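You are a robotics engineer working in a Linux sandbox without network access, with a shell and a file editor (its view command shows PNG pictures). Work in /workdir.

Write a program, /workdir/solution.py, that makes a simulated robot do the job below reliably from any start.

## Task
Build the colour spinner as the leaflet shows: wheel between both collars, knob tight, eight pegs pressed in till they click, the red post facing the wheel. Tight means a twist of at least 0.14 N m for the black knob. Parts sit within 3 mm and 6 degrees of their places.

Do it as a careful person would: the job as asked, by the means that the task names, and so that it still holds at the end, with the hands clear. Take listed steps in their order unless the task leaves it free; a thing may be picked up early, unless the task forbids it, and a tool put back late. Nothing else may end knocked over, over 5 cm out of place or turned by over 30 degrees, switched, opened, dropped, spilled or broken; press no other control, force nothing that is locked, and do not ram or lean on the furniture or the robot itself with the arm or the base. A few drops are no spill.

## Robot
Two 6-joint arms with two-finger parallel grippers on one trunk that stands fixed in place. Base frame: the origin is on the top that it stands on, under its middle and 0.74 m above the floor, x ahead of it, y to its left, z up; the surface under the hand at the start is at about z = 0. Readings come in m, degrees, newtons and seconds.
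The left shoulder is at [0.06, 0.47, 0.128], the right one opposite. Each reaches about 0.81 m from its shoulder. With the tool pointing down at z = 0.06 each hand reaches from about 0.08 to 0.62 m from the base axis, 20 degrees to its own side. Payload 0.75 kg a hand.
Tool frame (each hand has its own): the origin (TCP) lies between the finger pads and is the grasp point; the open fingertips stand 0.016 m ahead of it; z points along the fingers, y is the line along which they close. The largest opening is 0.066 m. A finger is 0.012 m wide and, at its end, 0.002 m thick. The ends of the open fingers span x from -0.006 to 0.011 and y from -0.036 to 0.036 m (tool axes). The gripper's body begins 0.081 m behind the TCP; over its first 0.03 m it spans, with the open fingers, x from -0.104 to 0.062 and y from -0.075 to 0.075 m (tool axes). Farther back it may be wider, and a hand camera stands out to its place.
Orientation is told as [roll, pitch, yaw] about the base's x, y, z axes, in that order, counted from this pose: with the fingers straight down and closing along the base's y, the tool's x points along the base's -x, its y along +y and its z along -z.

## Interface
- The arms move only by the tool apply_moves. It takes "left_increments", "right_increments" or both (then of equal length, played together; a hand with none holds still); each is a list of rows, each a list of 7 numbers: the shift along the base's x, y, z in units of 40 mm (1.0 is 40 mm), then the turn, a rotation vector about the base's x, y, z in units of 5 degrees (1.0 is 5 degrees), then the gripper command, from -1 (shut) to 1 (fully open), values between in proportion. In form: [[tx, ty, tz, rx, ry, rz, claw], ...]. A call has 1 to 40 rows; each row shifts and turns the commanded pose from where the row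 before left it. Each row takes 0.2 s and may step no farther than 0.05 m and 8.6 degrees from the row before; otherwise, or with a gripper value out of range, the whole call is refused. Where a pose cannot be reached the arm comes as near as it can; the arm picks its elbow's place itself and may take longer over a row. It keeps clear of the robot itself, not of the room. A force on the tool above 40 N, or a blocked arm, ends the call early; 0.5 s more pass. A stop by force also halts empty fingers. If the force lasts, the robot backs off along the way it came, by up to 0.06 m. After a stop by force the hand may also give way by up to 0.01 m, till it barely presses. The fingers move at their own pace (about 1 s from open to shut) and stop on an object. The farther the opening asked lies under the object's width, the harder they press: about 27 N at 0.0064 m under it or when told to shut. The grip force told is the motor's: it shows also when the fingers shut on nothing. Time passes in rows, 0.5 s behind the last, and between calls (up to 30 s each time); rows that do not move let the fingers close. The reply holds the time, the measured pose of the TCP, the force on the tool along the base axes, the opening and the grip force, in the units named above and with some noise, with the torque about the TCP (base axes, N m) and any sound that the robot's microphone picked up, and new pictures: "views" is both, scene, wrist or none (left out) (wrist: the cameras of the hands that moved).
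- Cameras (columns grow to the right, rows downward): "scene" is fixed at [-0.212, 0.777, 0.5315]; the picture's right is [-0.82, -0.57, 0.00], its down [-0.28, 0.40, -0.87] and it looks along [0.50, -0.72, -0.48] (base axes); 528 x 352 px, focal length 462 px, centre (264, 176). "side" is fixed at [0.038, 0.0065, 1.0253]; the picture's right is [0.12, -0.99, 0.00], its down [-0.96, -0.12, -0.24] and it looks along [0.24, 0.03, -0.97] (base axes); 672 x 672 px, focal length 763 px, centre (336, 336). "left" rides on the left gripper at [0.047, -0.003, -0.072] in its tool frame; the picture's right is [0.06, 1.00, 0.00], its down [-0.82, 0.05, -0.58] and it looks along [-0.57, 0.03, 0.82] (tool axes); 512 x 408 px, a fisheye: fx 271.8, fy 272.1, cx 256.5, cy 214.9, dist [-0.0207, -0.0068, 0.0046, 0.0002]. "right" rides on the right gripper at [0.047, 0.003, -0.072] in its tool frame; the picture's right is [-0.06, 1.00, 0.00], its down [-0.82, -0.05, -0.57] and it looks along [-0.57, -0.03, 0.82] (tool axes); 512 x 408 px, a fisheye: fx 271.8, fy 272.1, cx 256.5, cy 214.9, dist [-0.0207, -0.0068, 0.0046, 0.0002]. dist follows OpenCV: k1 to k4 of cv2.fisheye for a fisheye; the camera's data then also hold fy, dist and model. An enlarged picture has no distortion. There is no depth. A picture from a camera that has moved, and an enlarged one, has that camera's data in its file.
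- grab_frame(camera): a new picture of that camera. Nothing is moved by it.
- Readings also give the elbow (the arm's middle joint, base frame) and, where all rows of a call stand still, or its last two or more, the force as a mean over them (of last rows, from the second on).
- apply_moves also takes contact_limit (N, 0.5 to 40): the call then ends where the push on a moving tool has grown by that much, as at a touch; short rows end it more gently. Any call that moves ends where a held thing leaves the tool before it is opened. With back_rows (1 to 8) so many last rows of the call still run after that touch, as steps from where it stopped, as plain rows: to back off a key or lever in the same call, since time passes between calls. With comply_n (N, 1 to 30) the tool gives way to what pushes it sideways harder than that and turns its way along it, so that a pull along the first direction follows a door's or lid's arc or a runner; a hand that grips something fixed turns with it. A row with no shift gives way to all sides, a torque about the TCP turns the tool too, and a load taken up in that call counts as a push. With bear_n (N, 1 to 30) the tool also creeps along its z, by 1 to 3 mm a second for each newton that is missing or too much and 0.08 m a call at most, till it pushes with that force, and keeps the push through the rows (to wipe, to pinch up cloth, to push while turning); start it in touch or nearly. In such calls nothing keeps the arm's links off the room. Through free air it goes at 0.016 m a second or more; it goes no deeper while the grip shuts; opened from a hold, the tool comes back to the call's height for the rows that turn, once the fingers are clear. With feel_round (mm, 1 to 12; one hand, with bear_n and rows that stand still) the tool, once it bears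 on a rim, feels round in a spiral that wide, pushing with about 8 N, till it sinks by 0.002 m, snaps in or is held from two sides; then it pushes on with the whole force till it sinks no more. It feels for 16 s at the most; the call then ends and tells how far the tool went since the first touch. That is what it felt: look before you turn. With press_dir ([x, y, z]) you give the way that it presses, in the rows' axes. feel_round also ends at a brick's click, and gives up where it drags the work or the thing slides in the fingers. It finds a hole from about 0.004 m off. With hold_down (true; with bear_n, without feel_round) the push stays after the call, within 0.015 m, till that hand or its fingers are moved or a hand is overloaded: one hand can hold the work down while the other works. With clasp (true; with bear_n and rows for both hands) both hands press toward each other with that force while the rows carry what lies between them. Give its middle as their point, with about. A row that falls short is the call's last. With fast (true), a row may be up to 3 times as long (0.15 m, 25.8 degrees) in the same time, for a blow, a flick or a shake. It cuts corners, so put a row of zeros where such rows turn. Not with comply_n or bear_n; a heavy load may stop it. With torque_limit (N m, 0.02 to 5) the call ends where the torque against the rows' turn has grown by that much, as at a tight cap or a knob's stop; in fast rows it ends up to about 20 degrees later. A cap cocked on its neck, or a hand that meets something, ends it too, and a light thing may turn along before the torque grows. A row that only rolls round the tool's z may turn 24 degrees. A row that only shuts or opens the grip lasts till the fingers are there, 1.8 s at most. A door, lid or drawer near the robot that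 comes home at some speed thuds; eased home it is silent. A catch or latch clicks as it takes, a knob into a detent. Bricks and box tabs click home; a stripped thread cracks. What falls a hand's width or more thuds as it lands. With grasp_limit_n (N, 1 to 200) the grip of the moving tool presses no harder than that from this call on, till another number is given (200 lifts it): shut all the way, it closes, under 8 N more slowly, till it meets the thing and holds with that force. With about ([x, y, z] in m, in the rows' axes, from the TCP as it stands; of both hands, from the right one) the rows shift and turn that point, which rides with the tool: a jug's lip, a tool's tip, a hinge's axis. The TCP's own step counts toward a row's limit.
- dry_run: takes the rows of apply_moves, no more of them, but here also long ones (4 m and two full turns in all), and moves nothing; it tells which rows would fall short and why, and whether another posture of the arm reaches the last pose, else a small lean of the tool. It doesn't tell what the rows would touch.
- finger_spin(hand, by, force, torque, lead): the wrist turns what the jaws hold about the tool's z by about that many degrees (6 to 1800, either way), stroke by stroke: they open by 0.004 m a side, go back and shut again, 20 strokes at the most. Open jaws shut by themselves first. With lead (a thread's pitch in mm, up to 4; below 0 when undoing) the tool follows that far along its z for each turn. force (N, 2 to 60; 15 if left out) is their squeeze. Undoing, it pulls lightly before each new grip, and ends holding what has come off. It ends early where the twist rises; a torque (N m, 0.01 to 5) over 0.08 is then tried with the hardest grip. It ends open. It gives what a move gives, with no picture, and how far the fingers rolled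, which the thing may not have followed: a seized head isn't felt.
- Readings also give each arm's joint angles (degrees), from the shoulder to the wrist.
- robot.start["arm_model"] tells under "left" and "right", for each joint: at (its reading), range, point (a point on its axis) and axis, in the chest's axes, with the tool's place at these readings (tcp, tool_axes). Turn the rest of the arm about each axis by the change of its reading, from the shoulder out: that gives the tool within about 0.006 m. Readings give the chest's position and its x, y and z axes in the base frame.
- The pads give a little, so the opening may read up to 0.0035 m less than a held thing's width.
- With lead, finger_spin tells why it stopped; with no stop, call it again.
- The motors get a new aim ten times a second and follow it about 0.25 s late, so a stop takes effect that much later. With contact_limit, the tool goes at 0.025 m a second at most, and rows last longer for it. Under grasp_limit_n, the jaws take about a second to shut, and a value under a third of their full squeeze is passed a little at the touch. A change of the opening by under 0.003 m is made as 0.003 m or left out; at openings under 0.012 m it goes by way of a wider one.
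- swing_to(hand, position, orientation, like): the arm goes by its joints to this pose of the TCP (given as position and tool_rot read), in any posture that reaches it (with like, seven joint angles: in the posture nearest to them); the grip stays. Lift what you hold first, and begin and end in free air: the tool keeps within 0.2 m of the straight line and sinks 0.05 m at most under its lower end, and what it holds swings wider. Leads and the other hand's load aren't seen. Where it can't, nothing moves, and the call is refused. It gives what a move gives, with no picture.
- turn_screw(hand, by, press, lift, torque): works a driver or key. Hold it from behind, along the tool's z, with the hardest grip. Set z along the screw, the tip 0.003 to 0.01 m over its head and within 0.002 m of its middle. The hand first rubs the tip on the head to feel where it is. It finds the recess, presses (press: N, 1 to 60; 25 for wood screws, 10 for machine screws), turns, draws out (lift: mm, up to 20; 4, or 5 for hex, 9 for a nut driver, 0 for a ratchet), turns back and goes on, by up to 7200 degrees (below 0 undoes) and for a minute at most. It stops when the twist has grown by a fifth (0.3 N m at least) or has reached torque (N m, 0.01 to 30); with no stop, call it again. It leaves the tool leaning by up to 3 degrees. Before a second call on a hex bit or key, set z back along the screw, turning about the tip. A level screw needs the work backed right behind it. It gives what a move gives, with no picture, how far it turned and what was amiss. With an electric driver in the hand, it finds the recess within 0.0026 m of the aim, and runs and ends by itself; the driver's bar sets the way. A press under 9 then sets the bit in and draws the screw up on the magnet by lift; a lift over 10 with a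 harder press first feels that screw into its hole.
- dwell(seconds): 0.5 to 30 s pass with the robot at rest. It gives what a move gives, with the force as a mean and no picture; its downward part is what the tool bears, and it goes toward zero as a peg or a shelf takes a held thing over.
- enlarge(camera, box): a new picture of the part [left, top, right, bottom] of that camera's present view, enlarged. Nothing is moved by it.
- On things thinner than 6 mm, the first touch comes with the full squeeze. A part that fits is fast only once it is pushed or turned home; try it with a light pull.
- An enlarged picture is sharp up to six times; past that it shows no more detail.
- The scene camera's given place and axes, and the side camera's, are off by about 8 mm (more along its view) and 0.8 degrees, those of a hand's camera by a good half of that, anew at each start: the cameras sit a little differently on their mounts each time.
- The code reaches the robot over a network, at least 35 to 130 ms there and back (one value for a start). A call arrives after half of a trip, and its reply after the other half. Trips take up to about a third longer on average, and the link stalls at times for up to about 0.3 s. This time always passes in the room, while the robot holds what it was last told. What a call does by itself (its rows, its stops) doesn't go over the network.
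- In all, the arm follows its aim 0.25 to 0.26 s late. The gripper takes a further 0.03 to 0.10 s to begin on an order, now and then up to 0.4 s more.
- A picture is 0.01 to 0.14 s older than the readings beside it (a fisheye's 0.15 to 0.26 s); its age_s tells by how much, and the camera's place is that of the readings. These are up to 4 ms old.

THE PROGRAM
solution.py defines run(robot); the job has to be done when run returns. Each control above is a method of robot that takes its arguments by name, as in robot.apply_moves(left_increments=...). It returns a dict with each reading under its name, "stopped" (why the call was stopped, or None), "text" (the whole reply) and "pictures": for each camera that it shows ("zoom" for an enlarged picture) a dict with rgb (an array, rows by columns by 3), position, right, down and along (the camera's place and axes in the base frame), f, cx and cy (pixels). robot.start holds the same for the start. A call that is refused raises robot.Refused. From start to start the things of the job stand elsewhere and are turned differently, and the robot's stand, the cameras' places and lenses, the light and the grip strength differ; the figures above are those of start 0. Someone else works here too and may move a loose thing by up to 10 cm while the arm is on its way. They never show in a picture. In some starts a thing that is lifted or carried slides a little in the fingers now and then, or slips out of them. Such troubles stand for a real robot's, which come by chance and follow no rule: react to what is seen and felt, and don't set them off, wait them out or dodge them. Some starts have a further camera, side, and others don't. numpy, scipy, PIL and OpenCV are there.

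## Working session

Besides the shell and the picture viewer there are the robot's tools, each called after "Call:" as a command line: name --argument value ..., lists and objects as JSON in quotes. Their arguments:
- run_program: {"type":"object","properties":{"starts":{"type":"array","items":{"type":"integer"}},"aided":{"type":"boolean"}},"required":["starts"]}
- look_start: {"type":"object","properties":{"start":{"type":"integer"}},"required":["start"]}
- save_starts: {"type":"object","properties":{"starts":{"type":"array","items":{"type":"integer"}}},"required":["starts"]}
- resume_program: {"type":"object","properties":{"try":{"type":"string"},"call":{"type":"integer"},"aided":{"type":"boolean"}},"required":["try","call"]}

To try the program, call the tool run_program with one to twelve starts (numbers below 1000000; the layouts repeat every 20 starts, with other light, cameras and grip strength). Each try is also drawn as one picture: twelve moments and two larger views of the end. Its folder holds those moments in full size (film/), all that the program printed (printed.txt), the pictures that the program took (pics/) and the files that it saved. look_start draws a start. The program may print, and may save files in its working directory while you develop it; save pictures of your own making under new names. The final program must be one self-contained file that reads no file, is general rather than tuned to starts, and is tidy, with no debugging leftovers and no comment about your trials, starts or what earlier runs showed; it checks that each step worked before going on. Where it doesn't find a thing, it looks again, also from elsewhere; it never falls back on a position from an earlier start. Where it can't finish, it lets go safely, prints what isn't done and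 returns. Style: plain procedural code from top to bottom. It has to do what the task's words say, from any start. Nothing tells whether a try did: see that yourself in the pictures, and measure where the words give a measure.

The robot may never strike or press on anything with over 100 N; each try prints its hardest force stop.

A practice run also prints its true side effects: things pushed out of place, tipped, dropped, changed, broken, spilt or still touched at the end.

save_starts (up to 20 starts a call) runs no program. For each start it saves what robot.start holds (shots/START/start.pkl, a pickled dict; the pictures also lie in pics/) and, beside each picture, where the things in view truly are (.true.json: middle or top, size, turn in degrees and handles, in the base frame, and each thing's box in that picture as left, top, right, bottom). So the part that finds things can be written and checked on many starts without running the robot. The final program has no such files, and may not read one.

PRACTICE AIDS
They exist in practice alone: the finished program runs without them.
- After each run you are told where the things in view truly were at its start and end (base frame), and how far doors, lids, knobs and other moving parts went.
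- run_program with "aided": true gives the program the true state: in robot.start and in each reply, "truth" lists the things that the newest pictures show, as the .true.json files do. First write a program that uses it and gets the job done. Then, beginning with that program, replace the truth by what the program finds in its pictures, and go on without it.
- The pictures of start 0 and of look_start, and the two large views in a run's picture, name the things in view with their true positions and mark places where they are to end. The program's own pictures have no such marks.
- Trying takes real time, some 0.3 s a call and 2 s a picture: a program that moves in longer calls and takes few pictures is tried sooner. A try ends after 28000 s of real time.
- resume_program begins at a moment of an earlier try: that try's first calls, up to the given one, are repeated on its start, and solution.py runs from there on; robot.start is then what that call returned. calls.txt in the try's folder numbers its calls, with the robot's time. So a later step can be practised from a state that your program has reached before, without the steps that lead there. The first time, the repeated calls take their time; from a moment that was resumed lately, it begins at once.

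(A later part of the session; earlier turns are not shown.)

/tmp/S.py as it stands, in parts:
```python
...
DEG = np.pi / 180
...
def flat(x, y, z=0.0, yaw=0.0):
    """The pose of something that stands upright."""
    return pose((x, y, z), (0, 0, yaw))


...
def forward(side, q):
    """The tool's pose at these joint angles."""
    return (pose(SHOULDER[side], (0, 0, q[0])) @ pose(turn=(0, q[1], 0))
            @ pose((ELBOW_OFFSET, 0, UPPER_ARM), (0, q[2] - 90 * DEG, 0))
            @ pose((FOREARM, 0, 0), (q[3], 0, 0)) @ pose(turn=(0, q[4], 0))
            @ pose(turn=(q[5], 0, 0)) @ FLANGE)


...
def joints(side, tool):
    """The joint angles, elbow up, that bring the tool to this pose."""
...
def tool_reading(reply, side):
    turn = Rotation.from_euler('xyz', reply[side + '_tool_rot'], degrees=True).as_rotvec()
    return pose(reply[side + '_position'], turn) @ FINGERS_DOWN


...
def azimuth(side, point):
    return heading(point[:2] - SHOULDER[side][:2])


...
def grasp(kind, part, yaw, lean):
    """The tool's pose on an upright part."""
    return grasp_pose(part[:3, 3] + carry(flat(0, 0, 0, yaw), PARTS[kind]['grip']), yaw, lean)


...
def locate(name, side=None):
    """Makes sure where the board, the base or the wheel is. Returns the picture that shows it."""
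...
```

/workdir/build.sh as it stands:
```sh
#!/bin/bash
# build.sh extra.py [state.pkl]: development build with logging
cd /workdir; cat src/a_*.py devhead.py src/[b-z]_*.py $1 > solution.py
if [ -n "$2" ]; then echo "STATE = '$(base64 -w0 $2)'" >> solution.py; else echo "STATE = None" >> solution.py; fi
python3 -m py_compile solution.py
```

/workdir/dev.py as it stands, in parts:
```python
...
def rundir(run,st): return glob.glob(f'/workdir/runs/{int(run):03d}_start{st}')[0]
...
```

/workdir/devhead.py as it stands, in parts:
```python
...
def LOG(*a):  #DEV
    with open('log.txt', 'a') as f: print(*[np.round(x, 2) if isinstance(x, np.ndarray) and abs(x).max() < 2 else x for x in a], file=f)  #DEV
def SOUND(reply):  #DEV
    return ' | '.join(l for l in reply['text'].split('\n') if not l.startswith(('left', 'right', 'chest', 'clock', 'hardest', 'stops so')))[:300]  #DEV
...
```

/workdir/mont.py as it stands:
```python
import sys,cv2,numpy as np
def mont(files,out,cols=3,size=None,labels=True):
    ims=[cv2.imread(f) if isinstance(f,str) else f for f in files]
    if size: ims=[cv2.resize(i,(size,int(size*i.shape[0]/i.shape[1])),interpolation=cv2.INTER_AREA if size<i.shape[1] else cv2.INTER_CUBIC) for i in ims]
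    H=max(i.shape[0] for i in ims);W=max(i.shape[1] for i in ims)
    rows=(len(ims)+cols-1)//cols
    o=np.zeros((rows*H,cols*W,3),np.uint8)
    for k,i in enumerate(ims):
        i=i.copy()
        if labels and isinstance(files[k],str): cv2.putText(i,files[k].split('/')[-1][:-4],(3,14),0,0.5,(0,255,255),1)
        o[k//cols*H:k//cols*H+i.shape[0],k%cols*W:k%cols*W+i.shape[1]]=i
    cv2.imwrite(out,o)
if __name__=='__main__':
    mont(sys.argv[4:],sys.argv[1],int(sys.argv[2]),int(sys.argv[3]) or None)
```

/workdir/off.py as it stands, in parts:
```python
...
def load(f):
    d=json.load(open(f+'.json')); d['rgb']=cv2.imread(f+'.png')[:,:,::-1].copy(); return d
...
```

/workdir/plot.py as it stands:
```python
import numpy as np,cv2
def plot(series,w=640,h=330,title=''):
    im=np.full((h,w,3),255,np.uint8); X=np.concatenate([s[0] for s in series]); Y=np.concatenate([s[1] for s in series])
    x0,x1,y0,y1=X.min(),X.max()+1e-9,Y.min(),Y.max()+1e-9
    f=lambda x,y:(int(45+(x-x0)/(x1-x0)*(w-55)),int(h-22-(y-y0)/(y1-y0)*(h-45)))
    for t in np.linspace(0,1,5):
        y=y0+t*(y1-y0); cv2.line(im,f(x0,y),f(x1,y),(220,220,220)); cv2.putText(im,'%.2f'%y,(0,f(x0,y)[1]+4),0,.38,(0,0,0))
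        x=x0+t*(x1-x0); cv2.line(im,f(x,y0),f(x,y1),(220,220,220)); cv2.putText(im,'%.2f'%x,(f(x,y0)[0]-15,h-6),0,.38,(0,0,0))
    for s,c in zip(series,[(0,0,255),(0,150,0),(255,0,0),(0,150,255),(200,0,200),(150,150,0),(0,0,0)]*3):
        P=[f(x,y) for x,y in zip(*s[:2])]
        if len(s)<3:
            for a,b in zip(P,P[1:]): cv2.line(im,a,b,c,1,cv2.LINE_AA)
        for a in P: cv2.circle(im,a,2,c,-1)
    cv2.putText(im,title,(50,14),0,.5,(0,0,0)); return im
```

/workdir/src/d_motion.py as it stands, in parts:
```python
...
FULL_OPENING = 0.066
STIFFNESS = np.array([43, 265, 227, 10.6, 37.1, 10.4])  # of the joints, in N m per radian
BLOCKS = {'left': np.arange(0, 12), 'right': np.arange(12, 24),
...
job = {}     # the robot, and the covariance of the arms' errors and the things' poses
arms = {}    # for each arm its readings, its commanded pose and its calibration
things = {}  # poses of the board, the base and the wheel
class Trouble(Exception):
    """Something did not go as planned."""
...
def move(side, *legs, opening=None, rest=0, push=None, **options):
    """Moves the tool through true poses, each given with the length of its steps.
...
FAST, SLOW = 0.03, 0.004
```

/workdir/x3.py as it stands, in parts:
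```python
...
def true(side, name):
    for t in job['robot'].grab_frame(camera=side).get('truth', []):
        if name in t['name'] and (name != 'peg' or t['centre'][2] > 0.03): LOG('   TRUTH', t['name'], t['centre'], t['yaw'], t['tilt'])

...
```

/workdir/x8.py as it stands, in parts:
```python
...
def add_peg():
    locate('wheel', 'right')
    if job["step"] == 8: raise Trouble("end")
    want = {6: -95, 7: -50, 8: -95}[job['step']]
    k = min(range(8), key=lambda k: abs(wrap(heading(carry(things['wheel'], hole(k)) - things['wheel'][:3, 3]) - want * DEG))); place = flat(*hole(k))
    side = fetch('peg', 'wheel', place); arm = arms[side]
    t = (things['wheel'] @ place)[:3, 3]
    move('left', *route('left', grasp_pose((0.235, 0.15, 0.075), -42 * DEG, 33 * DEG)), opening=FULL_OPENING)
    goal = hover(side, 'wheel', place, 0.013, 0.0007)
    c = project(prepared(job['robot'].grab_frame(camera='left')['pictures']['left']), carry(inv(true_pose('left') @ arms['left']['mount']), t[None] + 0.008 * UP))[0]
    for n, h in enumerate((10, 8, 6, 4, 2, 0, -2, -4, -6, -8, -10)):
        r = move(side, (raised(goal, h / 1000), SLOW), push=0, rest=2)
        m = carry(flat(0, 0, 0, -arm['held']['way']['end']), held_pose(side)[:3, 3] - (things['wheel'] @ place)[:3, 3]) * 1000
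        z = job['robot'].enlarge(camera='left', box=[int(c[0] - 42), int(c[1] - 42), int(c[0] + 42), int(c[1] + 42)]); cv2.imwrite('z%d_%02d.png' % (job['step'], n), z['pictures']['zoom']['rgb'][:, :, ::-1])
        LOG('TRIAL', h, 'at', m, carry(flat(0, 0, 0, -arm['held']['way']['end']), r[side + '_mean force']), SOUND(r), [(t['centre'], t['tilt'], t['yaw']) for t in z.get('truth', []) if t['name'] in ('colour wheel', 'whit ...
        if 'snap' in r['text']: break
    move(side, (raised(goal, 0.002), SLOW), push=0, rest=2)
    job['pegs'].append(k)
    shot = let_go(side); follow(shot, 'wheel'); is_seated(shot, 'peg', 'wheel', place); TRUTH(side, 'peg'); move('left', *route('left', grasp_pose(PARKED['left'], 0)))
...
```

```bash
cd /workdir; grep -E "TRIAL|hover miss|TRUTH|seated" runs/018_start9/log.txt | cut -c1-220; python3 - <<'E'
import cv2,glob,numpy as np
from mont import mont
I=[]
for s in (6,7):
    F=sorted(glob.glob(f'runs/018_start9/z{s}_*.png'))
    for k in (0,2,4,7,10):
        im=cv2.imread(F[min(k,len(F)-1)]); im=(255*(im/255.)**.7).astype(np.uint8); cv2.putText(im,f'{s}:{k}',(5,30),0,1,(0,255,255),2); I.append(im)
mont(I,'v/a.png',5,330)
E
```

```text
   hover miss [-0.1 -0.3  0. ]
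TRIAL 10 at [-0.3 -0.8  8.3] [ 5.5 -0.2 -0.3]  [([0.323, 0.141, 0.052], 0, -133.0), ([0.32, 0.071, 0.06], 1, -31.0)]
TRIAL 8 at [-0.2 -0.6  8.2] [ 4.5  0.3 -0.1]  [([0.323, 0.14, 0.052], 0, -133.0), ([0.32, 0.071, 0.06], 1, -31.0)]
TRIAL 6 at [0.1 0.1 6.8] [-0.5 -0.2  2. ]  [([0.323, 0.14, 0.052], 1, -134.0), ([0.32, 0.072, 0.059], 1, -31.0)]
TRIAL 4 at [ 0.4 -0.1  6.4] [-1.7 -0.3  3.8]  [([0.323, 0.14, 0.052], 2, -133.0), ([0.32, 0.072, 0.058], 1, -31.0)]
TRIAL 2 at [ 0.9 -0.1  6.3] [-2.3 -0.2  4.9]  [([0.323, 0.14, 0.052], 2, -133.0), ([0.32, 0.073, 0.058], 1, -31.0)]
TRIAL 0 at [ 2.6 -0.4  6.4] [-0.4 -0.9  8.1]  [([0.323, 0.14, 0.052], 2, -133.0), ([0.321, 0.074, 0.058], 1, -31.0)]
TRIAL -2 at [ 3.1 -0.2  6.3] [-0.8 -1.   9.6]  [([0.323, 0.14, 0.052], 2, -133.0), ([0.321, 0.074, 0.058], 2, -31.0)]
TRIAL -4 at [ 4.3 -0.2  6.3] [-1.9 -0.8 10.7]  [([0.323, 0.14, 0.052], 2, -132.0), ([0.321, 0.075, 0.058], 2, -31.0)]
TRIAL -6 at [ 4.3 -0.3  6.2] [-0.6 -0.4 11.8]  [([0.323, 0.14, 0.052], 2, -132.0), ([0.322, 0.075, 0.058], 2, -31.0)]
TRIAL -8 at [ 5.4 -0.5  6.3] [-0.9 -0.7 12.6]  [([0.323, 0.14, 0.052], 2, -132.0), ([0.322, 0.076, 0.058], 2, -31.0)]
TRIAL -10 at [ 5.6 -0.5  6.2] [-2.3 -0.9 13.9]  [([0.323, 0.14, 0.052], 2, -132.0), ([0.322, 0.076, 0.058], 3, -31.0)]
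   seated peg [-0.1  0.1  0.1] 0.00
   TRUTH white peg [0.32, 0.074, 0.06] -31.0 0
   hover miss [ 1.1 -0.9  2.5]
   hover miss [-0.4 -0.3 -1. ]
TRIAL 10 at [-1.8  0.7  8.4] [-4.   3.1 -0. ]  [([0.323, 0.141, 0.052], 0, -131.0), ([0.374, 0.094, 0.06], 0, 21.0)]
TRIAL 8 at [0.1 1.3 8.1] [-2.4  2.2  0.4]  [([0.323, 0.141, 0.052], 0, -130.0), ([0.373, 0.095, 0.06], 0, 21.0)]
TRIAL 6 at [-0.2 -0.5  5.5] [ 1.9 -0.2  3.2]  [([0.323, 0.14, 0.052], 2, -131.0), ([0.375, 0.095, 0.057], 1, 21.0)]
TRIAL 4 at [-0.2 -0.5  5.4] [-3.6  3.2  1.3]  [([0.323, 0.14, 0.052], 2, -131.0), ([0.375, 0.095, 0.057], 0, 21.0)]
TRIAL 2 at [ 0.8 -1.5  4.4] [ 1.3 -1.   5.5]  [([0.323, 0.14, 0.052], 2, -130.0), ([0.376, 0.096, 0.056], 1, 21.0)]
TRIAL 0 at [ 0.9 -1.6  4.3] [-0.1  0.   5.2]  [([0.323, 0.14, 0.052], 2, -130.0), ([0.376, 0.096, 0.056], 1, 21.0)]
TRIAL -2 at [ 1.4 -2.   3.7] [-0.2  0.6  6.9]  [([0.323, 0.14, 0.052], 2, -129.0), ([0.377, 0.097, 0.055], 1, 21.0)]
TRIAL -4 at [ 1.3 -1.9  3.4] [-0.3 -0.9  7.2]  [([0.323, 0.14, 0.052], 2, -129.0), ([0.376, 0.097, 0.055], 1, 21.0)]
TRIAL -6 at [ 1.5 -2.2  2.2] [-0.  -2.   9.7]  [([0.323, 0.14, 0.052], 2, -129.0), ([0.376, 0.097, 0.054], 1, 21.0)]
TRIAL -8 at [ 2.4 -2.7  2.2] [ 0.2 -1.4  9.1]  [([0.323, 0.14, 0.052], 2, -128.0), ([0.377, 0.097, 0.054], 2, 21.0)]
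TRIAL -10 at [ 2.  -2.4  2.1] [-1.3 -0.1  9.7]  [([0.323, 0.14, 0.052], 2, -129.0), ([0.377, 0.097, 0.054], 2, 21.0)]
   seated peg [-0.4 -0.1 -1.1] 0.00
   TRUTH white peg [0.374, 0.097, 0.057] 21.0 10
```

View /workdir/v/a.png

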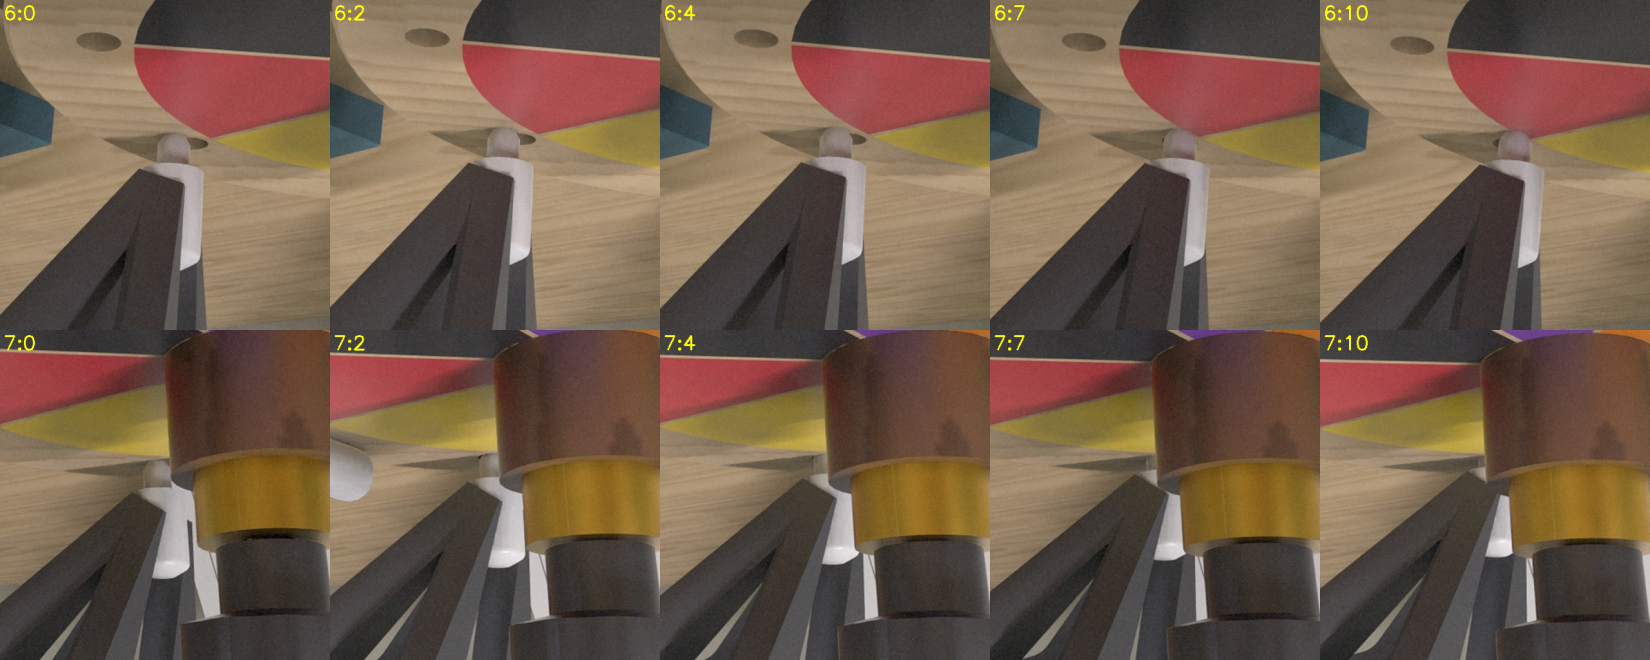

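```bash
cd /workdir; grep -nE "SHOT|see wheel|held peg|hover miss|TRIAL 10 " runs/018_start9/log.txt | cut -c1-170 | head -40; python3 - <<'E'
import pickle
f=open('runs/018_start9/replies.pkl','rb')
while True:
    try: n,name,k,c,r=pickle.load(f)
    except EOFError: break
    w=[t for t in r.get('truth',[]) if t['name']=='colour wheel']
    if w and n<206: print(n,name,r['clock'],w[0]['centre'],w[0]['yaw'],w[0]['tilt'])
E
```

```text
4:SHOT 1 right
5:see wheel 0.99 223 [-0.8  0.5  0.1] [-0.  -0.1 -0.1] at [327.1 136.5  35.5] -48.6 err [ 0.2  0.1 -0.2 -2.2  0.9 -1.4]
7:SHOT 2 right
16:SHOT 3 right
20:SHOT 4 right
26:SHOT 5 right
27:   held peg 0.97 [ 0.6 -0.1 -0.6] [-0.  -0.5  0. ] in tool [ 4.4 -0.  20.5] world [ 280.2 -205.4   44.3] [-0.4 -0.1]
31:SHOT 6 right
32:see wheel 0.83 70 [-0.5 -0.3 -0. ] [ 0.1 -0.1 -0.1] at [326.6 136.5  35.5] -48.6 err [ 0.2  0.  -0.2 -2.2  0.9 -1.5]
33:   held peg 0.93 [-0.5 -0.   0.6] [ 0.2  1.1 -0. ] in tool [ 4.6 -0.1 19.8] world [322.1  67.   58.9] [0.7 1. ]
34:   hover miss [-0.1 -0.3  0. ]
36:TRIAL 10 at [-0.3 -0.8  8.3] [ 5.5 -0.2 -0.3]  [([0.323, 0.141, 0.052], 0, -133.0), ([0.32, 0.071, 0.06], 1, -31.0)]
60:SHOT 7 right
61:see wheel 0.90 142 [ 0.1 -0.1  0.3] [-0.  0.  6.] at [326.6 136.3  35.6] -42.7 err [ 0.2  0.  -0.2 -2.2  0.9 -1.5]
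67:SHOT 8 right
68:see wheel 0.98 205 [ 0.4  0.3 -0.1] [-0.1 -0.   0.1] at [327.1 136.3  35.6] -42.6 err [ 0.2  0.  -0.2 -2.2  0.9 -1.5]
70:SHOT 9 right
78:SHOT 10 right
82:SHOT 11 right
88:SHOT 12 right
89:   held peg 0.95 [ 0.8 -0.1 -0.5] [ 0.   0.3 -0. ] in tool [ 6.6 -0.1 19.4] world [ 280.7 -159.9   46.9] [ 0.4 -0.3]
93:SHOT 13 right
94:see wheel 0.80 75 [-0.7 -0.3  0.2] [-0.1 -0.1 -0.1] at [326.4 136.5  35.8] -42.6 err [ 0.2  0.  -0.2 -2.2  0.9 -1.4]
95:   held peg 0.97 [-0.9 -0.   0.6] [-0.1  0.1 -0. ] in tool [ 7.  -0.1 18.4] world [378.5  88.7  62. ] [-0.4 -0.4]
96:   hover miss [ 1.1 -0.9  2.5]
98:SHOT 14 right
99:see wheel 0.76 66 [-0.   0.  -0.1] [-0.  -0.   0.1] at [326.4 136.6  35.7] -42.5 err [ 0.2  0.  -0.2 -2.2  0.9 -1.4]
100:   held peg 0.86 [-0. -0.  0.] [ 0.  -0.5  0. ] in tool [ 7.  -0.1 18.4] world [377.1  89.5  58.5] [ 0.1 -0.6]
101:   hover miss [-0.4 -0.3 -1. ]
103:TRIAL 10 at [-1.8  0.7  8.4] [-4.   3.1 -0. ]  [([0.323, 0.141, 0.052], 0, -131.0), ([0.374, 0.094, 0.06], 0, 21.0)]
127:SHOT 15 right
128:see wheel 0.94 172 [-0.5 -0.3  0.5] [0.2 0.2 1.4] at [325.9 136.6  36. ] -41.0 err [ 0.2  0.  -0.2 -2.2  0.9 -1.4]
134:SHOT 16 right
135:see wheel 0.98 190 [ 0.4  0.2 -0.1] [-0.1 -0.1  0.1] at [326.4 136.6  36. ] -40.9 err [ 0.2  0.  -0.2 -2.2  0.9 -1.4]
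192 apply_moves 445.1 [0.323, 0.141, 0.052] -138.0 0
193 apply_moves 448.9 [0.323, 0.141, 0.052] -138.0 0
194 apply_moves 452.9 [0.323, 0.141, 0.052] -138.0 0
195 apply_moves 457.0 [0.323, 0.141, 0.052] -138.0 0
196 apply_moves 459.8 [0.323, 0.141, 0.052] -138.0 0
197 apply_moves 461.8 [0.323, 0.141, 0.052] -138.0 0
198 apply_moves 464.6 [0.323, 0.141, 0.052] -138.0 0
199 apply_moves 467.6 [0.323, 0.141, 0.052] -138.0 0
200 apply_moves 471.9 [0.323, 0.141, 0.052] -138.0 0
201 apply_moves 474.1 [0.323, 0.141, 0.052] -138.0 0Traceback (most recent call last):
  File "<stdin>", line 7, in <module>
KeyError: 'clock'
```

```bash
cd /workdir; cat >> dev.py <<'E'
def replies(run,st):
    f=open(rundir(run,st)+'/replies.pkl','rb'); R=[]
    while True:
        try: R.append(pickle.load(f))
        except EOFError: return R
E
cat > t24.py <<'E'
from dev import *
from plot import plot
X=[];Y=[]
for spec in sys.argv[1:]:
  for n,name,k,c,r in replies(*spec.split(':')):
    for side in ['right']:
        if name!='apply_moves' or not c[side][1] or side+'_mean force' not in r or r['stopped']: continue
        T=tool_reading(r,side); q=joints(side,T); F=np.array(r[side+'_mean force']); M=np.array(r[side+'_moment'])
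        if T[2,3]>0.085 or T[1,3]<0: continue
        J=np.array([np.r_[(forward(side,q+s)-forward(side,q))[:3,3],Rotation.from_matrix(forward(side,q+s)[:3,:3]@forward(side,q)[:3,:3].T).as_rotvec()]/1e-5 for s in 1e-5*np.eye(6)])
        X.append((joints(side,c[side][0])-q)/DEG); Y.append(-J@np.r_[F,M])
X=np.array(X);Y=np.array(Y); I=[]
for j in range(6):
    a,b=np.polyfit(Y[:,j],X[:,j],1); print(j,'K',1/(a*DEG),'offset',b,'res',np.std(X[:,j]-a*Y[:,j]-b),'range',np.ptp(Y[:,j]))
    I.append(plot([(Y[:,j],X[:,j],1)],420,300,str(j)))
mont(I,'v/a.png',3,420)
E
python3 t24.py 18:9
```

```text
0 K 152.38931197647523 offset 0.14394829002206694 res 0.15055320189149343 range 1.8486921740540398
1 K 352.0929439232411 offset -0.8607078073670567 res 0.3853518444521983 range 8.349558296174585
2 K 220.73722486930308 offset -0.9125959513471913 res 0.3019201240904688 range 5.519701209521703
3 K 48.94685667990241 offset -0.07858976025429612 res 0.2879793434329736 range 0.718159471787698
4 K 370.57308544091376 offset 0.5273793954608504 res 0.30192271309817176 range 1.990339101367275
5 K 12.77385006164828 offset 0.31096753424261575 res 0.35774527141606055 range 0.09905908702682135
```

View /workdir/v/a.png

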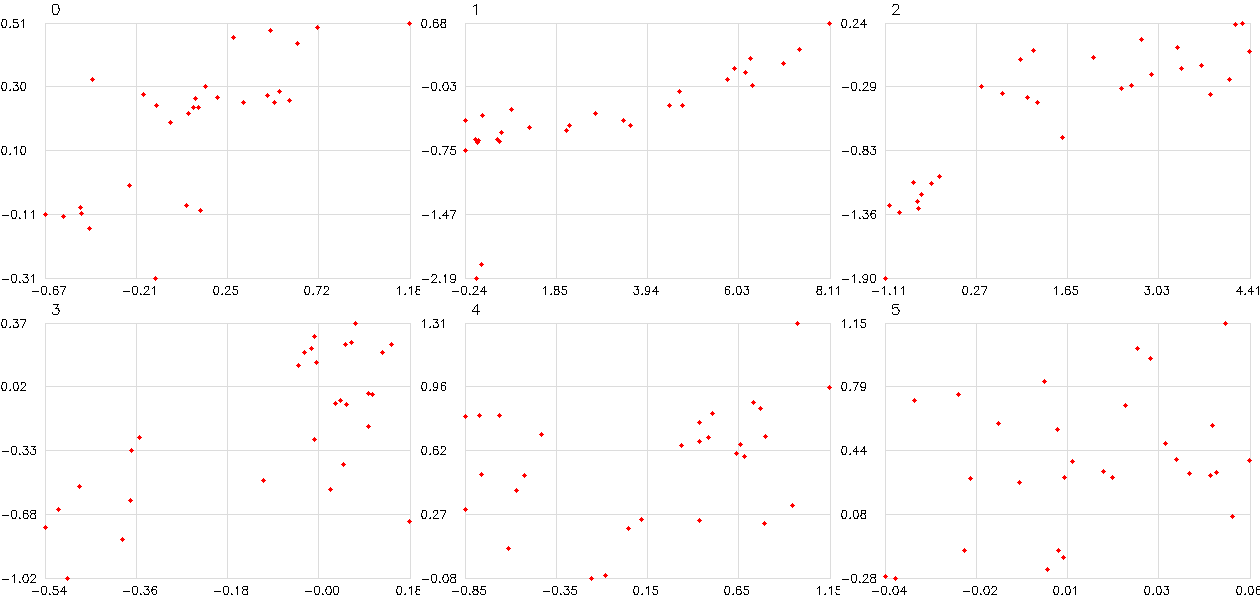

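```bash
cd /workdir; sed -n '214,229p;273,288p' runs/014_start9/log.txt | grep move | sed -E 's/miss.*F \[/F [/' | cut -c1-170; grep -B1 TRIAL runs/018_start9/log.txt | grep move | sed -E 's/miss.*F \[/F [/' | cut -c1-170
```

```text
  move r 484.2 [324.1  66.4  72.7] F [0.4 0.8 3.7] M [-5.  1.  3.] lead [ 0.4  0.7  0.8  0.2 -0.2  0.3] w 0.0115 32.8 
  move r 485.8 [324.4  66.6  72.1] F [ 1.3  0.5 11. ] M [-3. -6. -5.] lead [0.5 1.2 0.9 0.2 0.5 0.2] w 0.0115 33.3 
  move r 487.3 [323.8  66.5  72.1] F [ 2.3  2.6 12.7] M [ 4. -7.  2.] lead [0.5 1.7 1.  0.1 1.3 0.6] w 0.0115 33.3 
  move r 488.9 [323.4  66.6  72.1] F [-0.2 -1.9 11.5] M [14. -8.  3.] lead [ 0.4  1.7  1.2 -0.   0.6  0.2] w 0.0115 33.2 
  move r 490.4 [321.2  65.5  71.9] F [ 2.8  5.4 10.2] M [17. -6. -5.] lead [ 0.3  0.9  1.9 -0.1  0.6  0. ] w 0.0115 33.1 
  move r 491.8 [320.7  65.3  71.5] F [ 1.1  1.9 18.9] M [17. -1. -1.] lead [ 0.2  2.9  1.8 -0.1  1.2 -0. ] w 0.0115 33.4 
  move r 493.1 [320.7  65.1  71.2] F [-1.6 -2.3 17.7] M [15. -3. -4.] lead [-0.3  3.2  1.4 -0.2  1.1 -0. ] w 0.0115 32.8 
  move r 494.6 [320.2  63.1  67.4] F [ 0.1  3.9 22.6] M [12. -8. -2.] lead [-0.2  3.4  2.3 -0.3  1.5  0.2] w 0.0115 32.8 
  move r 527.8 [272.9  93.   71.4] F [0.3 0.3 9. ] M [-6.  2. -3.] lead [ 0.3  0.6  0.8 -0.4  0.2  0.2] w 0.0115 32.4 
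  move r 529.4 [273.   92.8  71.4] F [0.8 0.5 9.6] M [10. -5. -3.] lead [-0.2  1.1  1.2 -0.1  0.7  0.5] w 0.0115 33.5 
  move r 530.9 [273.5  92.   71.2] F [-0.1  3.1 12.1] M [ 6. -3.  6.] lead [-0.2  1.6  1.4  0.   1.   0.5] w 0.0115 32.9 
  move r 532.3 [273.9  91.3  71.2] F [ 0.9  2.2 14.5] M [17. -4.  2.] lead [-0.2  2.   1.6  0.2  1.2 -0.1] w 0.0115 33.1 
  move r 533.7 [274.6  89.8  70.8] F [ 1.1  2.8 15.2] M [ 20. -12.   0.] lead [-0.1  2.3  2.1  0.   0.9  0.2] w 0.0115 32.8 
  move r 535.2 [274.9  89.5  70.7] F [ 1.4  2.3 21.5] M [ 8. -6.  1.] lead [-0.1  2.7  2.3 -0.   1.   0.2] w 0.0115 33.5 
  move r 536.6 [275.4  88.7  70.7] F [ 1.7  1.6 21.5] M [16. -9. -1.] lead [-0.   3.1  2.7 -0.1  1.   0.2] w 0.0115 32.9 
  move r 538.0 [275.4  87.6  69. ] F [ 1.8  4.1 21.9] M [14. -4. -3.] lead [-0.   3.5  2.6 -0.1  1.5  0.2] w 0.0115 32.8 
  move r 475.8 [321.5  64.5  74.4] F [ 3.2  4.7 -1. ] M [-6.  3.  2.] lead [ 0.3 -0.9  0.2 -0.1  0.3  0.3] w 0.0115 32.2 
  move r 477.0 [321.2  64.6  74.2] F [2.3 4.3 0.8] M [-4. -1.  4.] lead [ 0.3 -0.7  0.2  0.3  0.2  0.3] w 0.0115 32.7 
  move r 478.2 [320.8  65.1  72.9] F [ 0.  -1.   2.6] M [8. 3. 0.] lead [ 0.3  0.8  0.3  0.1  0.2 -0.1] w 0.0115 33.1 
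  move r 479.4 [321.   65.3  72.5] F [-0.2 -1.6  4.2] M [-3.  1.  6.] lead [ 0.2  0.8  0.6 -0.1 -0.1  0.4] w 0.0115 33.2 
  move r 480.9 [321.2  65.7  72.4] F [-0.2 -3.4  5.5] M [-7.  3.  4.] lead [ 0.2  0.9  0.6 -0.1 -0.1  0.4] w 0.0115 32.7 
  move r 482.3 [322.2  67.   72.4] F [ 0.2 -1.1  6.8] M [-6.  7.  6.] lead [ 0.2  1.1  0.7 -0.   0.2  0.3] w 0.0115 32.6 
  move r 483.9 [322.2  67.4  72.2] F [-0.9 -2.   7.3] M [ 5. -5.  1.] lead [0.3 1.3 0.5 0.2 0.6 0.3] w 0.0115 33.0 
  move r 485.5 [322.7  68.3  72.2] F [-0.9 -1.5 11.6] M [-13.   1.  -1.] lead [ 0.3  1.4  0.7  0.2  0.6 -0.2] w 0.0115 33.5 
  move r 487.4 [322.8  68.3  72.1] F [ 0.9  0.  10.5] M [ 0. -3.  4.] lead [0.3 1.5 0.8 0.2 0.7 0.3] w 0.0115 33.6 
  move r 489.2 [323.4  69.1  72.2] F [ 0.8 -2.3 12.7] M [-12.   6.   6.] lead [0.2 1.7 0.8 0.4 0.6 0.1] w 0.0115 32.8 
  move r 491.2 [323.4  69.2  72.1] F [ 0.7 -2.3 14.1] M [-13.  10.   2.] lead [ 0.3  2.   0.6  0.3  0.8 -0.2] w 0.0115 33.0 
  move r 533.4 [376.7  83.3  74.1] F [-2.7 -5.   0.5] M [ 2. -5.  0.] lead [ 0.3  0.9 -1.3 -0.2  0.8  1. ] w 0.0112 32.5 
  move r 534.6 [376.2  85.   73.7] F [-2.5 -2.5  0.2] M [-4. -3. -2.] lead [-0.1  0.7 -0.7 -0.5  0.4  0.8] w 0.0112 32.7 
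  move r 535.9 [377.9  84.6  71.1] F [0.7 1.1 3.4] M [-3.  3. -2.] lead [-0.1  0.8 -0.1 -0.8  0.8  0.7] w 0.0112 32.4 
  move r 537.1 [377.9  84.7  71. ] F [-3.4 -3.9  1.7] M [4. 2. 2.] lead [-0.1  0.8 -0.6 -0.5  0.5  0.6] w 0.0112 32.8 
  move r 538.3 [378.8  85.6  70. ] F [1.6 2.8 5.3] M [-3.  1.  5.] lead [-0.1  0.9  0.3 -0.3  0.7  0.5] w 0.0112 32.8 
  move r 539.7 [378.9  85.7  69.9] F [-0.5  0.7  6.2] M [ 3. -3. -3.] lead [-0.1  0.9  0.6 -0.3  0.7  0.3] w 0.0112 33.1 
  move r 541.1 [379.3  86.   69.2] F [-0.8 -1.5  6.1] M [ 5. -4. -2.] lead [-0.   1.1  0.3 -0.7  0.7  0.4] w 0.0112 33.4 
  move r 542.6 [379.1  86.   68.9] F [ 0.8 -1.2  6.9] M [ 4. -5. -3.] lead [ 0.4  1.3  0.4 -0.6  0.9  0.3] w 0.0112 33.3 
  move r 544.2 [379.5  86.2  67.7] F [ 1.2 -0.9 10. ] M [ 4. -6. -7.] lead [ 0.5  1.3  0.4 -0.5  1.   0.3] w 0.0112 33.6 
  move r 545.8 [379.8  86.9  67.7] F [2.2 0.3 8. ] M [ 1. -3.  1.] lead [ 0.5  1.5  0.2 -1.   1.3  1. ] w 0.0112 33.2 
  move r 547.6 [379.6  86.6  67.6] F [-0.6 -2.8  9.6] M [12. -9. -1.] lead [ 0.5  1.6  0.5 -0.8  0.8  0.6] w 0.0112 33.2 
```

```bash
cd /workdir; sed -i 's/STIFFNESS = np.array(\[43, 265, 227, 10.6, 37.1, 10.4\])/STIFFNESS = np.array([43, 260, 330, 15, 70, 15])/' src/d_motion.py; cat > x9.py <<'E'
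def add_peg():
    side = 'left'; arm = arms[side]
    locate('wheel', 'left'); z = 0.0805
    def at(yaw, z): return grasp('knob', flat(*things['wheel'][:2, 3], z), azimuth(side, things['wheel'][:3, 3]) + yaw * DEG, 0)
    move(side, (at(0, z + 0.04), FAST), opening=0.045); move(side, (at(0, z), SLOW)); move(side, opening=0, rest=5)
    move(side, (at(0, z), SLOW), push=15, rest=2)
    for a in list(range(0, 61, 4)) + list(range(57, -61, -3)):
        r = move(side, (at(a, z), 0.03), push=15, rest=1); M = [r['left_moment'][2]] + [move(side, rest=1, push=15)['left_moment'][2] for _ in range(2)]
        T = {t['name']: t for t in job['robot'].grab_frame(camera=side).get('truth', [])} if a % 2 == 0 else {}
        LOG('twist', a, arm['angles'][-1], M, '%.1f' % ((joints(side, arm['command']) - joints(side, arm['reading']))[5] / DEG), SOUND(r), [(T[n]['yaw'], T[n]['centre'][2]) for n in ('black knob', 'spindle base', 'colour wheel') if n in T])
        if np.mean(M) > 1.0 or 'crack' in r['text']: break
    raise Trouble('end')
E
./build.sh x9.py runs/014_start9/state191.pkl
```

```text
(no output)
```

Call:
resume_program --try "014_start9" --call 191 --aided true

```text
start 9: the program ran to its end; ended at 595 s after 209 calls; force stops 0; side effects: spin knob is still touched; picture: runs/019_start9/film.png
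truly, at the start (base frame, m): spindle base middle [0.312, 0.131, 0.046], turned 173.0 degrees; brass collar middle [0.34, -0.103, 0.02], turned -90.0 degrees; colour wheel middle [0.341, 0.408, 0.022], turned -96.0 degrees; brass collar middle [0.34, -0.157, 0.02], turned -90.0 degrees; red marker post middle [0.358, -0.046, 0.045], turned -180.0 degrees; black knob middle [0.321, -0.224, 0.028], turned -63.0 degrees; white peg middle [0.28, -0.065, 0.02], turned -90.0 degrees; white peg middle [0.28, -0.11, 0.02], turned -90.0 degrees; white peg middle [0.28, -0.155, 0.02], turned -90.0 degrees; white peg middle [0.28, -0.2, 0.02], turned -90.0 degrees; white peg middle [0.232, -0.065, 0.02], turned -90.0 degrees; white peg middle [0.232, -0.11, 0.02], turned -90.0 degrees; white peg middle [0.232, -0.155, 0.02], turned -90.0 degrees; white peg middle [0.232, -0.2, 0.02], turned -90.0 degrees; peg board middle [0.29, -0.133, 0.007], turned -90.0 degrees; colour spinner leaflet middle [0.574, 0.249, 0.133], turned -91.0 degrees
truly, at the end (base frame, m): spindle base middle [0.308, 0.143, 0.046], turned 170.0 degrees; brass collar middle [0.323, 0.141, 0.074], turned -137.0 degrees; colour wheel middle [0.323, 0.141, 0.052], turned -138.0 degrees; red marker post middle [0.358, -0.046, 0.045], turned -180.0 degrees; black knob middle [0.323, 0.141, 0.095], turned 26.0 degrees; white peg middle [0.28, -0.065, 0.02], turned -90.0 degrees; white peg middle [0.28, -0.11, 0.02], turned -90.0 degrees; white peg middle [0.28, -0.155, 0.02], turned -90.0 degrees; white peg middle [0.28, -0.2, 0.02], turned -90.0 degrees; white peg middle [0.232, -0.065, 0.02], turned -90.0 degrees; white peg middle [0.232, -0.11, 0.02], turned -90.0 degrees; white peg middle [0.232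, -0.155, 0.02], turned -90.0 degrees; white peg middle [0.232, -0.2, 0.02], turned -90.0 degrees; colour spinner leaflet middle [0.574, 0.249, 0.133], turned -91.0 degrees; peg board middle [0.29, -0.133, 0.007], turned -90.0 degrees; wheel tray middle [0.341, 0.408, 0.007], turned -96.0 degrees
trouble 6 end
```

```bash
cd /workdir; grep -E "^twist" runs/019_start9/log.txt | cut -c1-120 | awk 'NR<8 || NR%2==1 || NR>33'
```

```text
twist 0 1.1 [-0.17, -0.16, -0.13] -0.7  [(26.0, 0.095), (171.0, 0.046), (-138.0, 0.052)]
twist 4 4.8 [-0.27, -0.26, -0.26] -0.9  [(30.0, 0.095), (171.0, 0.046), (-138.0, 0.052)]
twist 8 8.9 [-0.26, -0.25, -0.25] -0.9  [(34.0, 0.095), (171.0, 0.046), (-138.0, 0.052)]
twist 12 12.8 [-0.22, -0.22, -0.18] -0.9  [(38.0, 0.095), (171.0, 0.046), (-138.0, 0.052)]
twist 16 17.2 [-0.19, -0.15, -0.2] -0.5  [(42.0, 0.095), (171.0, 0.046), (-138.0, 0.052)]
twist 20 21.3 [-0.19, -0.14, -0.12] -0.4  [(46.0, 0.095), (171.0, 0.046), (-138.0, 0.052)]
twist 24 25.3 [-0.12, -0.15, -0.1] -0.4  [(50.0, 0.095), (171.0, 0.046), (-138.0, 0.052)]
twist 32 33.4 [-0.06, -0.08, -0.03] -0.3  [(58.0, 0.095), (171.0, 0.046), (-138.0, 0.052)]
twist 40 41.4 [-0.08, -0.07, -0.04] -0.2  [(67.0, 0.095), (171.0, 0.046), (-138.0, 0.052)]
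twist 48 49.1 [-0.06, -0.11, -0.09] -0.5  [(74.0, 0.095), (171.0, 0.046), (-138.0, 0.052)]
twist 56 57.2 [-0.07, -0.03, -0.08] -0.4  [(83.0, 0.095), (171.0, 0.046), (-138.0, 0.052)]
twist 57 58.3 [0.02, 0.03, 0.07] 0.3  []
twist 51 52.5 [0.08, 0.0, 0.12] 0.5  []
twist 45 46.4 [0.09, 0.07, 0.05] 0.4  []
twist 39 40.4 [0.06, 0.08, 0.07] 0.3  []
twist 33 34.4 [0.1, 0.08, 0.07] 0.4  []
twist 27 28.2 [0.08, 0.05, 0.08] 0.1  []
twist 21 22.2 [0.15, 0.13, 0.14] 0.1  []
twist 15 16.4 [0.18, 0.17, 0.15] 0.3  []
twist 9 10.5 [0.21, 0.18, 0.14] 0.3  []
twist 6 7.6 [0.27, 0.21, 0.18] 0.5  [(34.0, 0.095), (171.0, 0.046), (-138.0, 0.052)]
twist 3 4.5 [0.29, 0.24, 0.28] 0.3  []
twist 0 1.9 [0.32, 0.25, 0.23] 0.7  [(29.0, 0.095), (171.0, 0.046), (-138.0, 0.052)]
twist -3 -1.1 [0.46, 0.38, 0.3] 0.8  []
twist -6 -3.3 [0.77, 0.71, 0.64] 1.6  [(26.0, 0.095), (171.0, 0.046), (-138.0, 0.052)]
twist -9 -6.4 [0.9, 0.77, 0.7] 1.4  []
twist -12 -9.6 [0.89, 0.77, 0.65] 1.3  [(26.0, 0.095), (171.0, 0.046), (-138.0, 0.052)]
twist -15 -12.7 [0.69, 0.56, 0.46] 1.1  []
twist -18 -15.5 [0.72, 0.67, 0.55] 1.4  [(26.0, 0.095), (171.0, 0.046), (-138.0, 0.052)]
twist -21 -18.5 [0.75, 0.62, 0.59] 1.4  []
twist -24 -21.4 [0.86, 0.79, 0.7] 1.5  [(26.0, 0.095), (171.0, 0.046), (-138.0, 0.052)]
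twist -27 -24.4 [0.92, 0.84, 0.74] 1.4  []
twist -30 -27.7 [0.64, 0.5, 0.45] 1.2  [(26.0, 0.095), (171.0, 0.046), (-138.0, 0.052)]
twist -33 -30.4 [0.77, 0.66, 0.55] 1.4  []
twist -36 -33.9 [0.65, 0.53, 0.48] 0.9  [(26.0, 0.095), (171.0, 0.046), (-138.0, 0.052)]
twist -39 -36.5 [0.76, 0.66, 0.59] 1.3  []
twist -42 -39.4 [0.8, 0.75, 0.67] 1.4  [(26.0, 0.095), (171.0, 0.046), (-138.0, 0.052)]
twist -45 -42.5 [0.84, 0.77, 0.71] 1.3  []
twist -48 -45.6 [0.86, 0.74, 0.67] 1.2  [(26.0, 0.095), (170.0, 0.046), (-138.0, 0.052)]
twist -51 -48.6 [0.83, 0.72, 0.58] 1.2  []
twist -54 -52.1 [0.6, 0.54, 0.39] 0.7  [(26.0, 0.095), (170.0, 0.046), (-138.0, 0.052)]
twist -57 -55.0 [0.72, 0.64, 0.57] 0.9  []
twist -60 -57.4 [0.91, 0.76, 0.65] 1.4  [(26.0, 0.095), (170.0, 0.046), (-138.0, 0.052)]
```

```bash
cd /workdir; ls start0 start0/pics shots/0 shots/0/pics 2>/dev/null | head -40; python3 - <<'E'
import json,glob,pickle,numpy as np
f=glob.glob('shots/0/**/*scene*.true.json',recursive=True)[0]; J=json.load(open(f))
for t in (J if isinstance(J,list) else J['things']):
    if 'peg' not in t['name'] or 'board' in t['name']: print(t)
L=pickle.load(open('layouts.pkl','rb'))
for k in range(20):
    T={t['name']:t for t in (L[k].values() if isinstance(L[k],dict) else L[k])}
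    b=T['spindle base']; l=T.get('colour spinner leaflet'); p=T.get('red marker post')
    print(k,b['centre'][:2],b['yaw'],'leaf',l and (l['centre'],l['yaw']),'post',p and (p['centre'][:2],p['yaw']),'board',T['peg board']['centre'][:2],T['peg board']['yaw'],'wheel',T['colour wheel']['centre'][:2])
E
```

```text
shots/0:
pics
start.pkl

shots/0/pics:
000_left.json
000_left.png
000_left.true.json
000_right.json
000_right.png
000_right.true.json
000_scene.json
000_scene.png
000_scene.true.json
000_side.json
000_side.png
000_side.true.json

start0:
pics

start0/pics:
000_left.json
000_left.png
000_right.json
000_right.png
000_scene.json
000_scene.png
000_side.json
000_side.png
{'name': 'spindle base', 'centre': [0.295, 0.139, 0.046], 'size': [0.23, 0.19, 0.091], 'yaw': -93.0, 'tilt': 0, 'foot_top_z': [0.0, 0.091], 'box': [164, 162, 307, 248]}
{'name': 'brass collar', 'centre': [0.34, -0.103, 0.02], 'size': [0.024, 0.024, 0.012], 'yaw': -90.0, 'tilt': 0, 'foot_top_z': [0.014, 0.026], 'box': [278, 145, 288, 153]}
{'name': 'colour wheel', 'centre': [0.321, 0.407, 0.022], 'size': [0.17, 0.17, 0.032], 'yaw': -99.0, 'tilt': 0, 'foot_top_z': [0.006, 0.038], 'box': [73, 234, 179, 306]}
{'name': 'brass collar', 'centre': [0.34, -0.157, 0.02], 'size': [0.024, 0.024, 0.012], 'yaw': -90.0, 'tilt': 0, 'foot_top_z': [0.014, 0.026], 'box': [290, 137, 299, 146]}
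{'name': 'red marker post', 'centre': [0.358, -0.046, 0.045], 'size': [0.049, 0.014, 0.082], 'yaw': -180.0, 'tilt': 0, 'foot_top_z': [0.004, 0.086], 'box': [256, 128, 275, 162]}
{'name': 'black knob', 'centre': [0.352, -0.219, 0.028], 'size': [0.032, 0.032, 0.027], 'yaw': -45.0, 'tilt': 0, 'foot_top_z': [0.014, 0.041], 'box': [297, 123, 309, 136]}
{'name': 'peg board', 'centre': [0.29, -0.133, 0.007], 'size': [0.22, 0.17, 0.014], 'yaw': -90.0, 'tilt': 0, 'foot_top_z': [0.0, 0.014], 'box': [253, 131, 357, 186]}
{'name': 'colour spinner leaflet', 'centre': [0.586, 0.203, 0.133], 'size': [0.42, 0.193, 0.265], 'yaw': -84.0, 'tilt': 0, 'foot_top_z': [0.0, 0.265], 'box': [0, 38, 201, 239]}Traceback (most recent call last):
  File "<stdin>", line 7, in <module>
TypeError: list indices must be integers or slices, not str
```

```bash
cd /workdir; python3 - <<'E'
import pickle,numpy as np
L=pickle.load(open('layouts.pkl','rb'))
for k in range(20):
    T={n:v[0] for n,v in L[k].items()}
    b=T['spindle base']; l=T.get('colour spinner leaflet'); p=T.get('red marker post')
    print(k,b['centre'][:2],b['yaw'],'leaf',l and (l['centre'][:2],l['yaw']),'post',p and (p['centre'][:2],p['yaw']),'board',T['peg board']['centre'][:2],T['peg board']['yaw'],'wheel',T['colour wheel']['centre'][:2])
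print(L[0].keys())
E
```

```text
0 [0.295, 0.139] -93.0 leaf ([0.586, 0.203], -84.0) post ([0.358, -0.046], -180.0) board [0.29, -0.133] -90.0 wheel [0.321, 0.407]
1 [0.249, 0.131] 11.0 leaf ([0.589, 0.078], -86.0) post ([0.351, -0.045], -179.0) board [0.285, -0.133] -89.0 wheel [0.322, 0.41]
2 [0.321, 0.132] -157.0 leaf ([0.595, 0.092], -93.0) post ([0.358, -0.046], -180.0) board [0.29, -0.133] -90.0 wheel [0.29, 0.415]
3 [0.291, 0.133] -104.0 leaf ([0.573, 0.088], -91.0) post ([0.345, -0.044], -177.0) board [0.282, -0.134] -87.0 wheel [0.303, 0.407]
4 [0.251, 0.137] 21.0 leaf ([0.57, 0.101], -86.0) post ([0.358, -0.046], 180.0) board [0.29, -0.133] -90.0 wheel [0.299, 0.394]
5 [0.277, 0.11] 175.0 leaf ([0.535, 0.103], -86.0) post ([0.316, -0.049], 175.0) board [0.241, -0.13] -95.0 wheel [0.27, 0.413]
6 [0.239, 0.123] 156.0 leaf ([0.584, 0.165], -92.0) post ([0.358, -0.046], 180.0) board [0.29, -0.133] -90.0 wheel [0.307, 0.433]
7 [0.271, 0.132] -87.0 leaf ([0.586, 0.134], -81.0) post ([0.344, -0.04], -176.0) board [0.282, -0.132] -86.0 wheel [0.311, 0.392]
8 [0.311, 0.12] -171.0 leaf ([0.572, 0.115], -96.0) post ([0.358, -0.046], -180.0) board [0.29, -0.133] -90.0 wheel [0.314, 0.36]
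9 [0.312, 0.131] 173.0 leaf ([0.574, 0.249], -91.0) post ([0.358, -0.046], -180.0) board [0.29, -0.133] -90.0 wheel [0.341, 0.408]Traceback (most recent call last):
  File "<stdin>", line 6, in <module>
KeyError: 'peg board'
```

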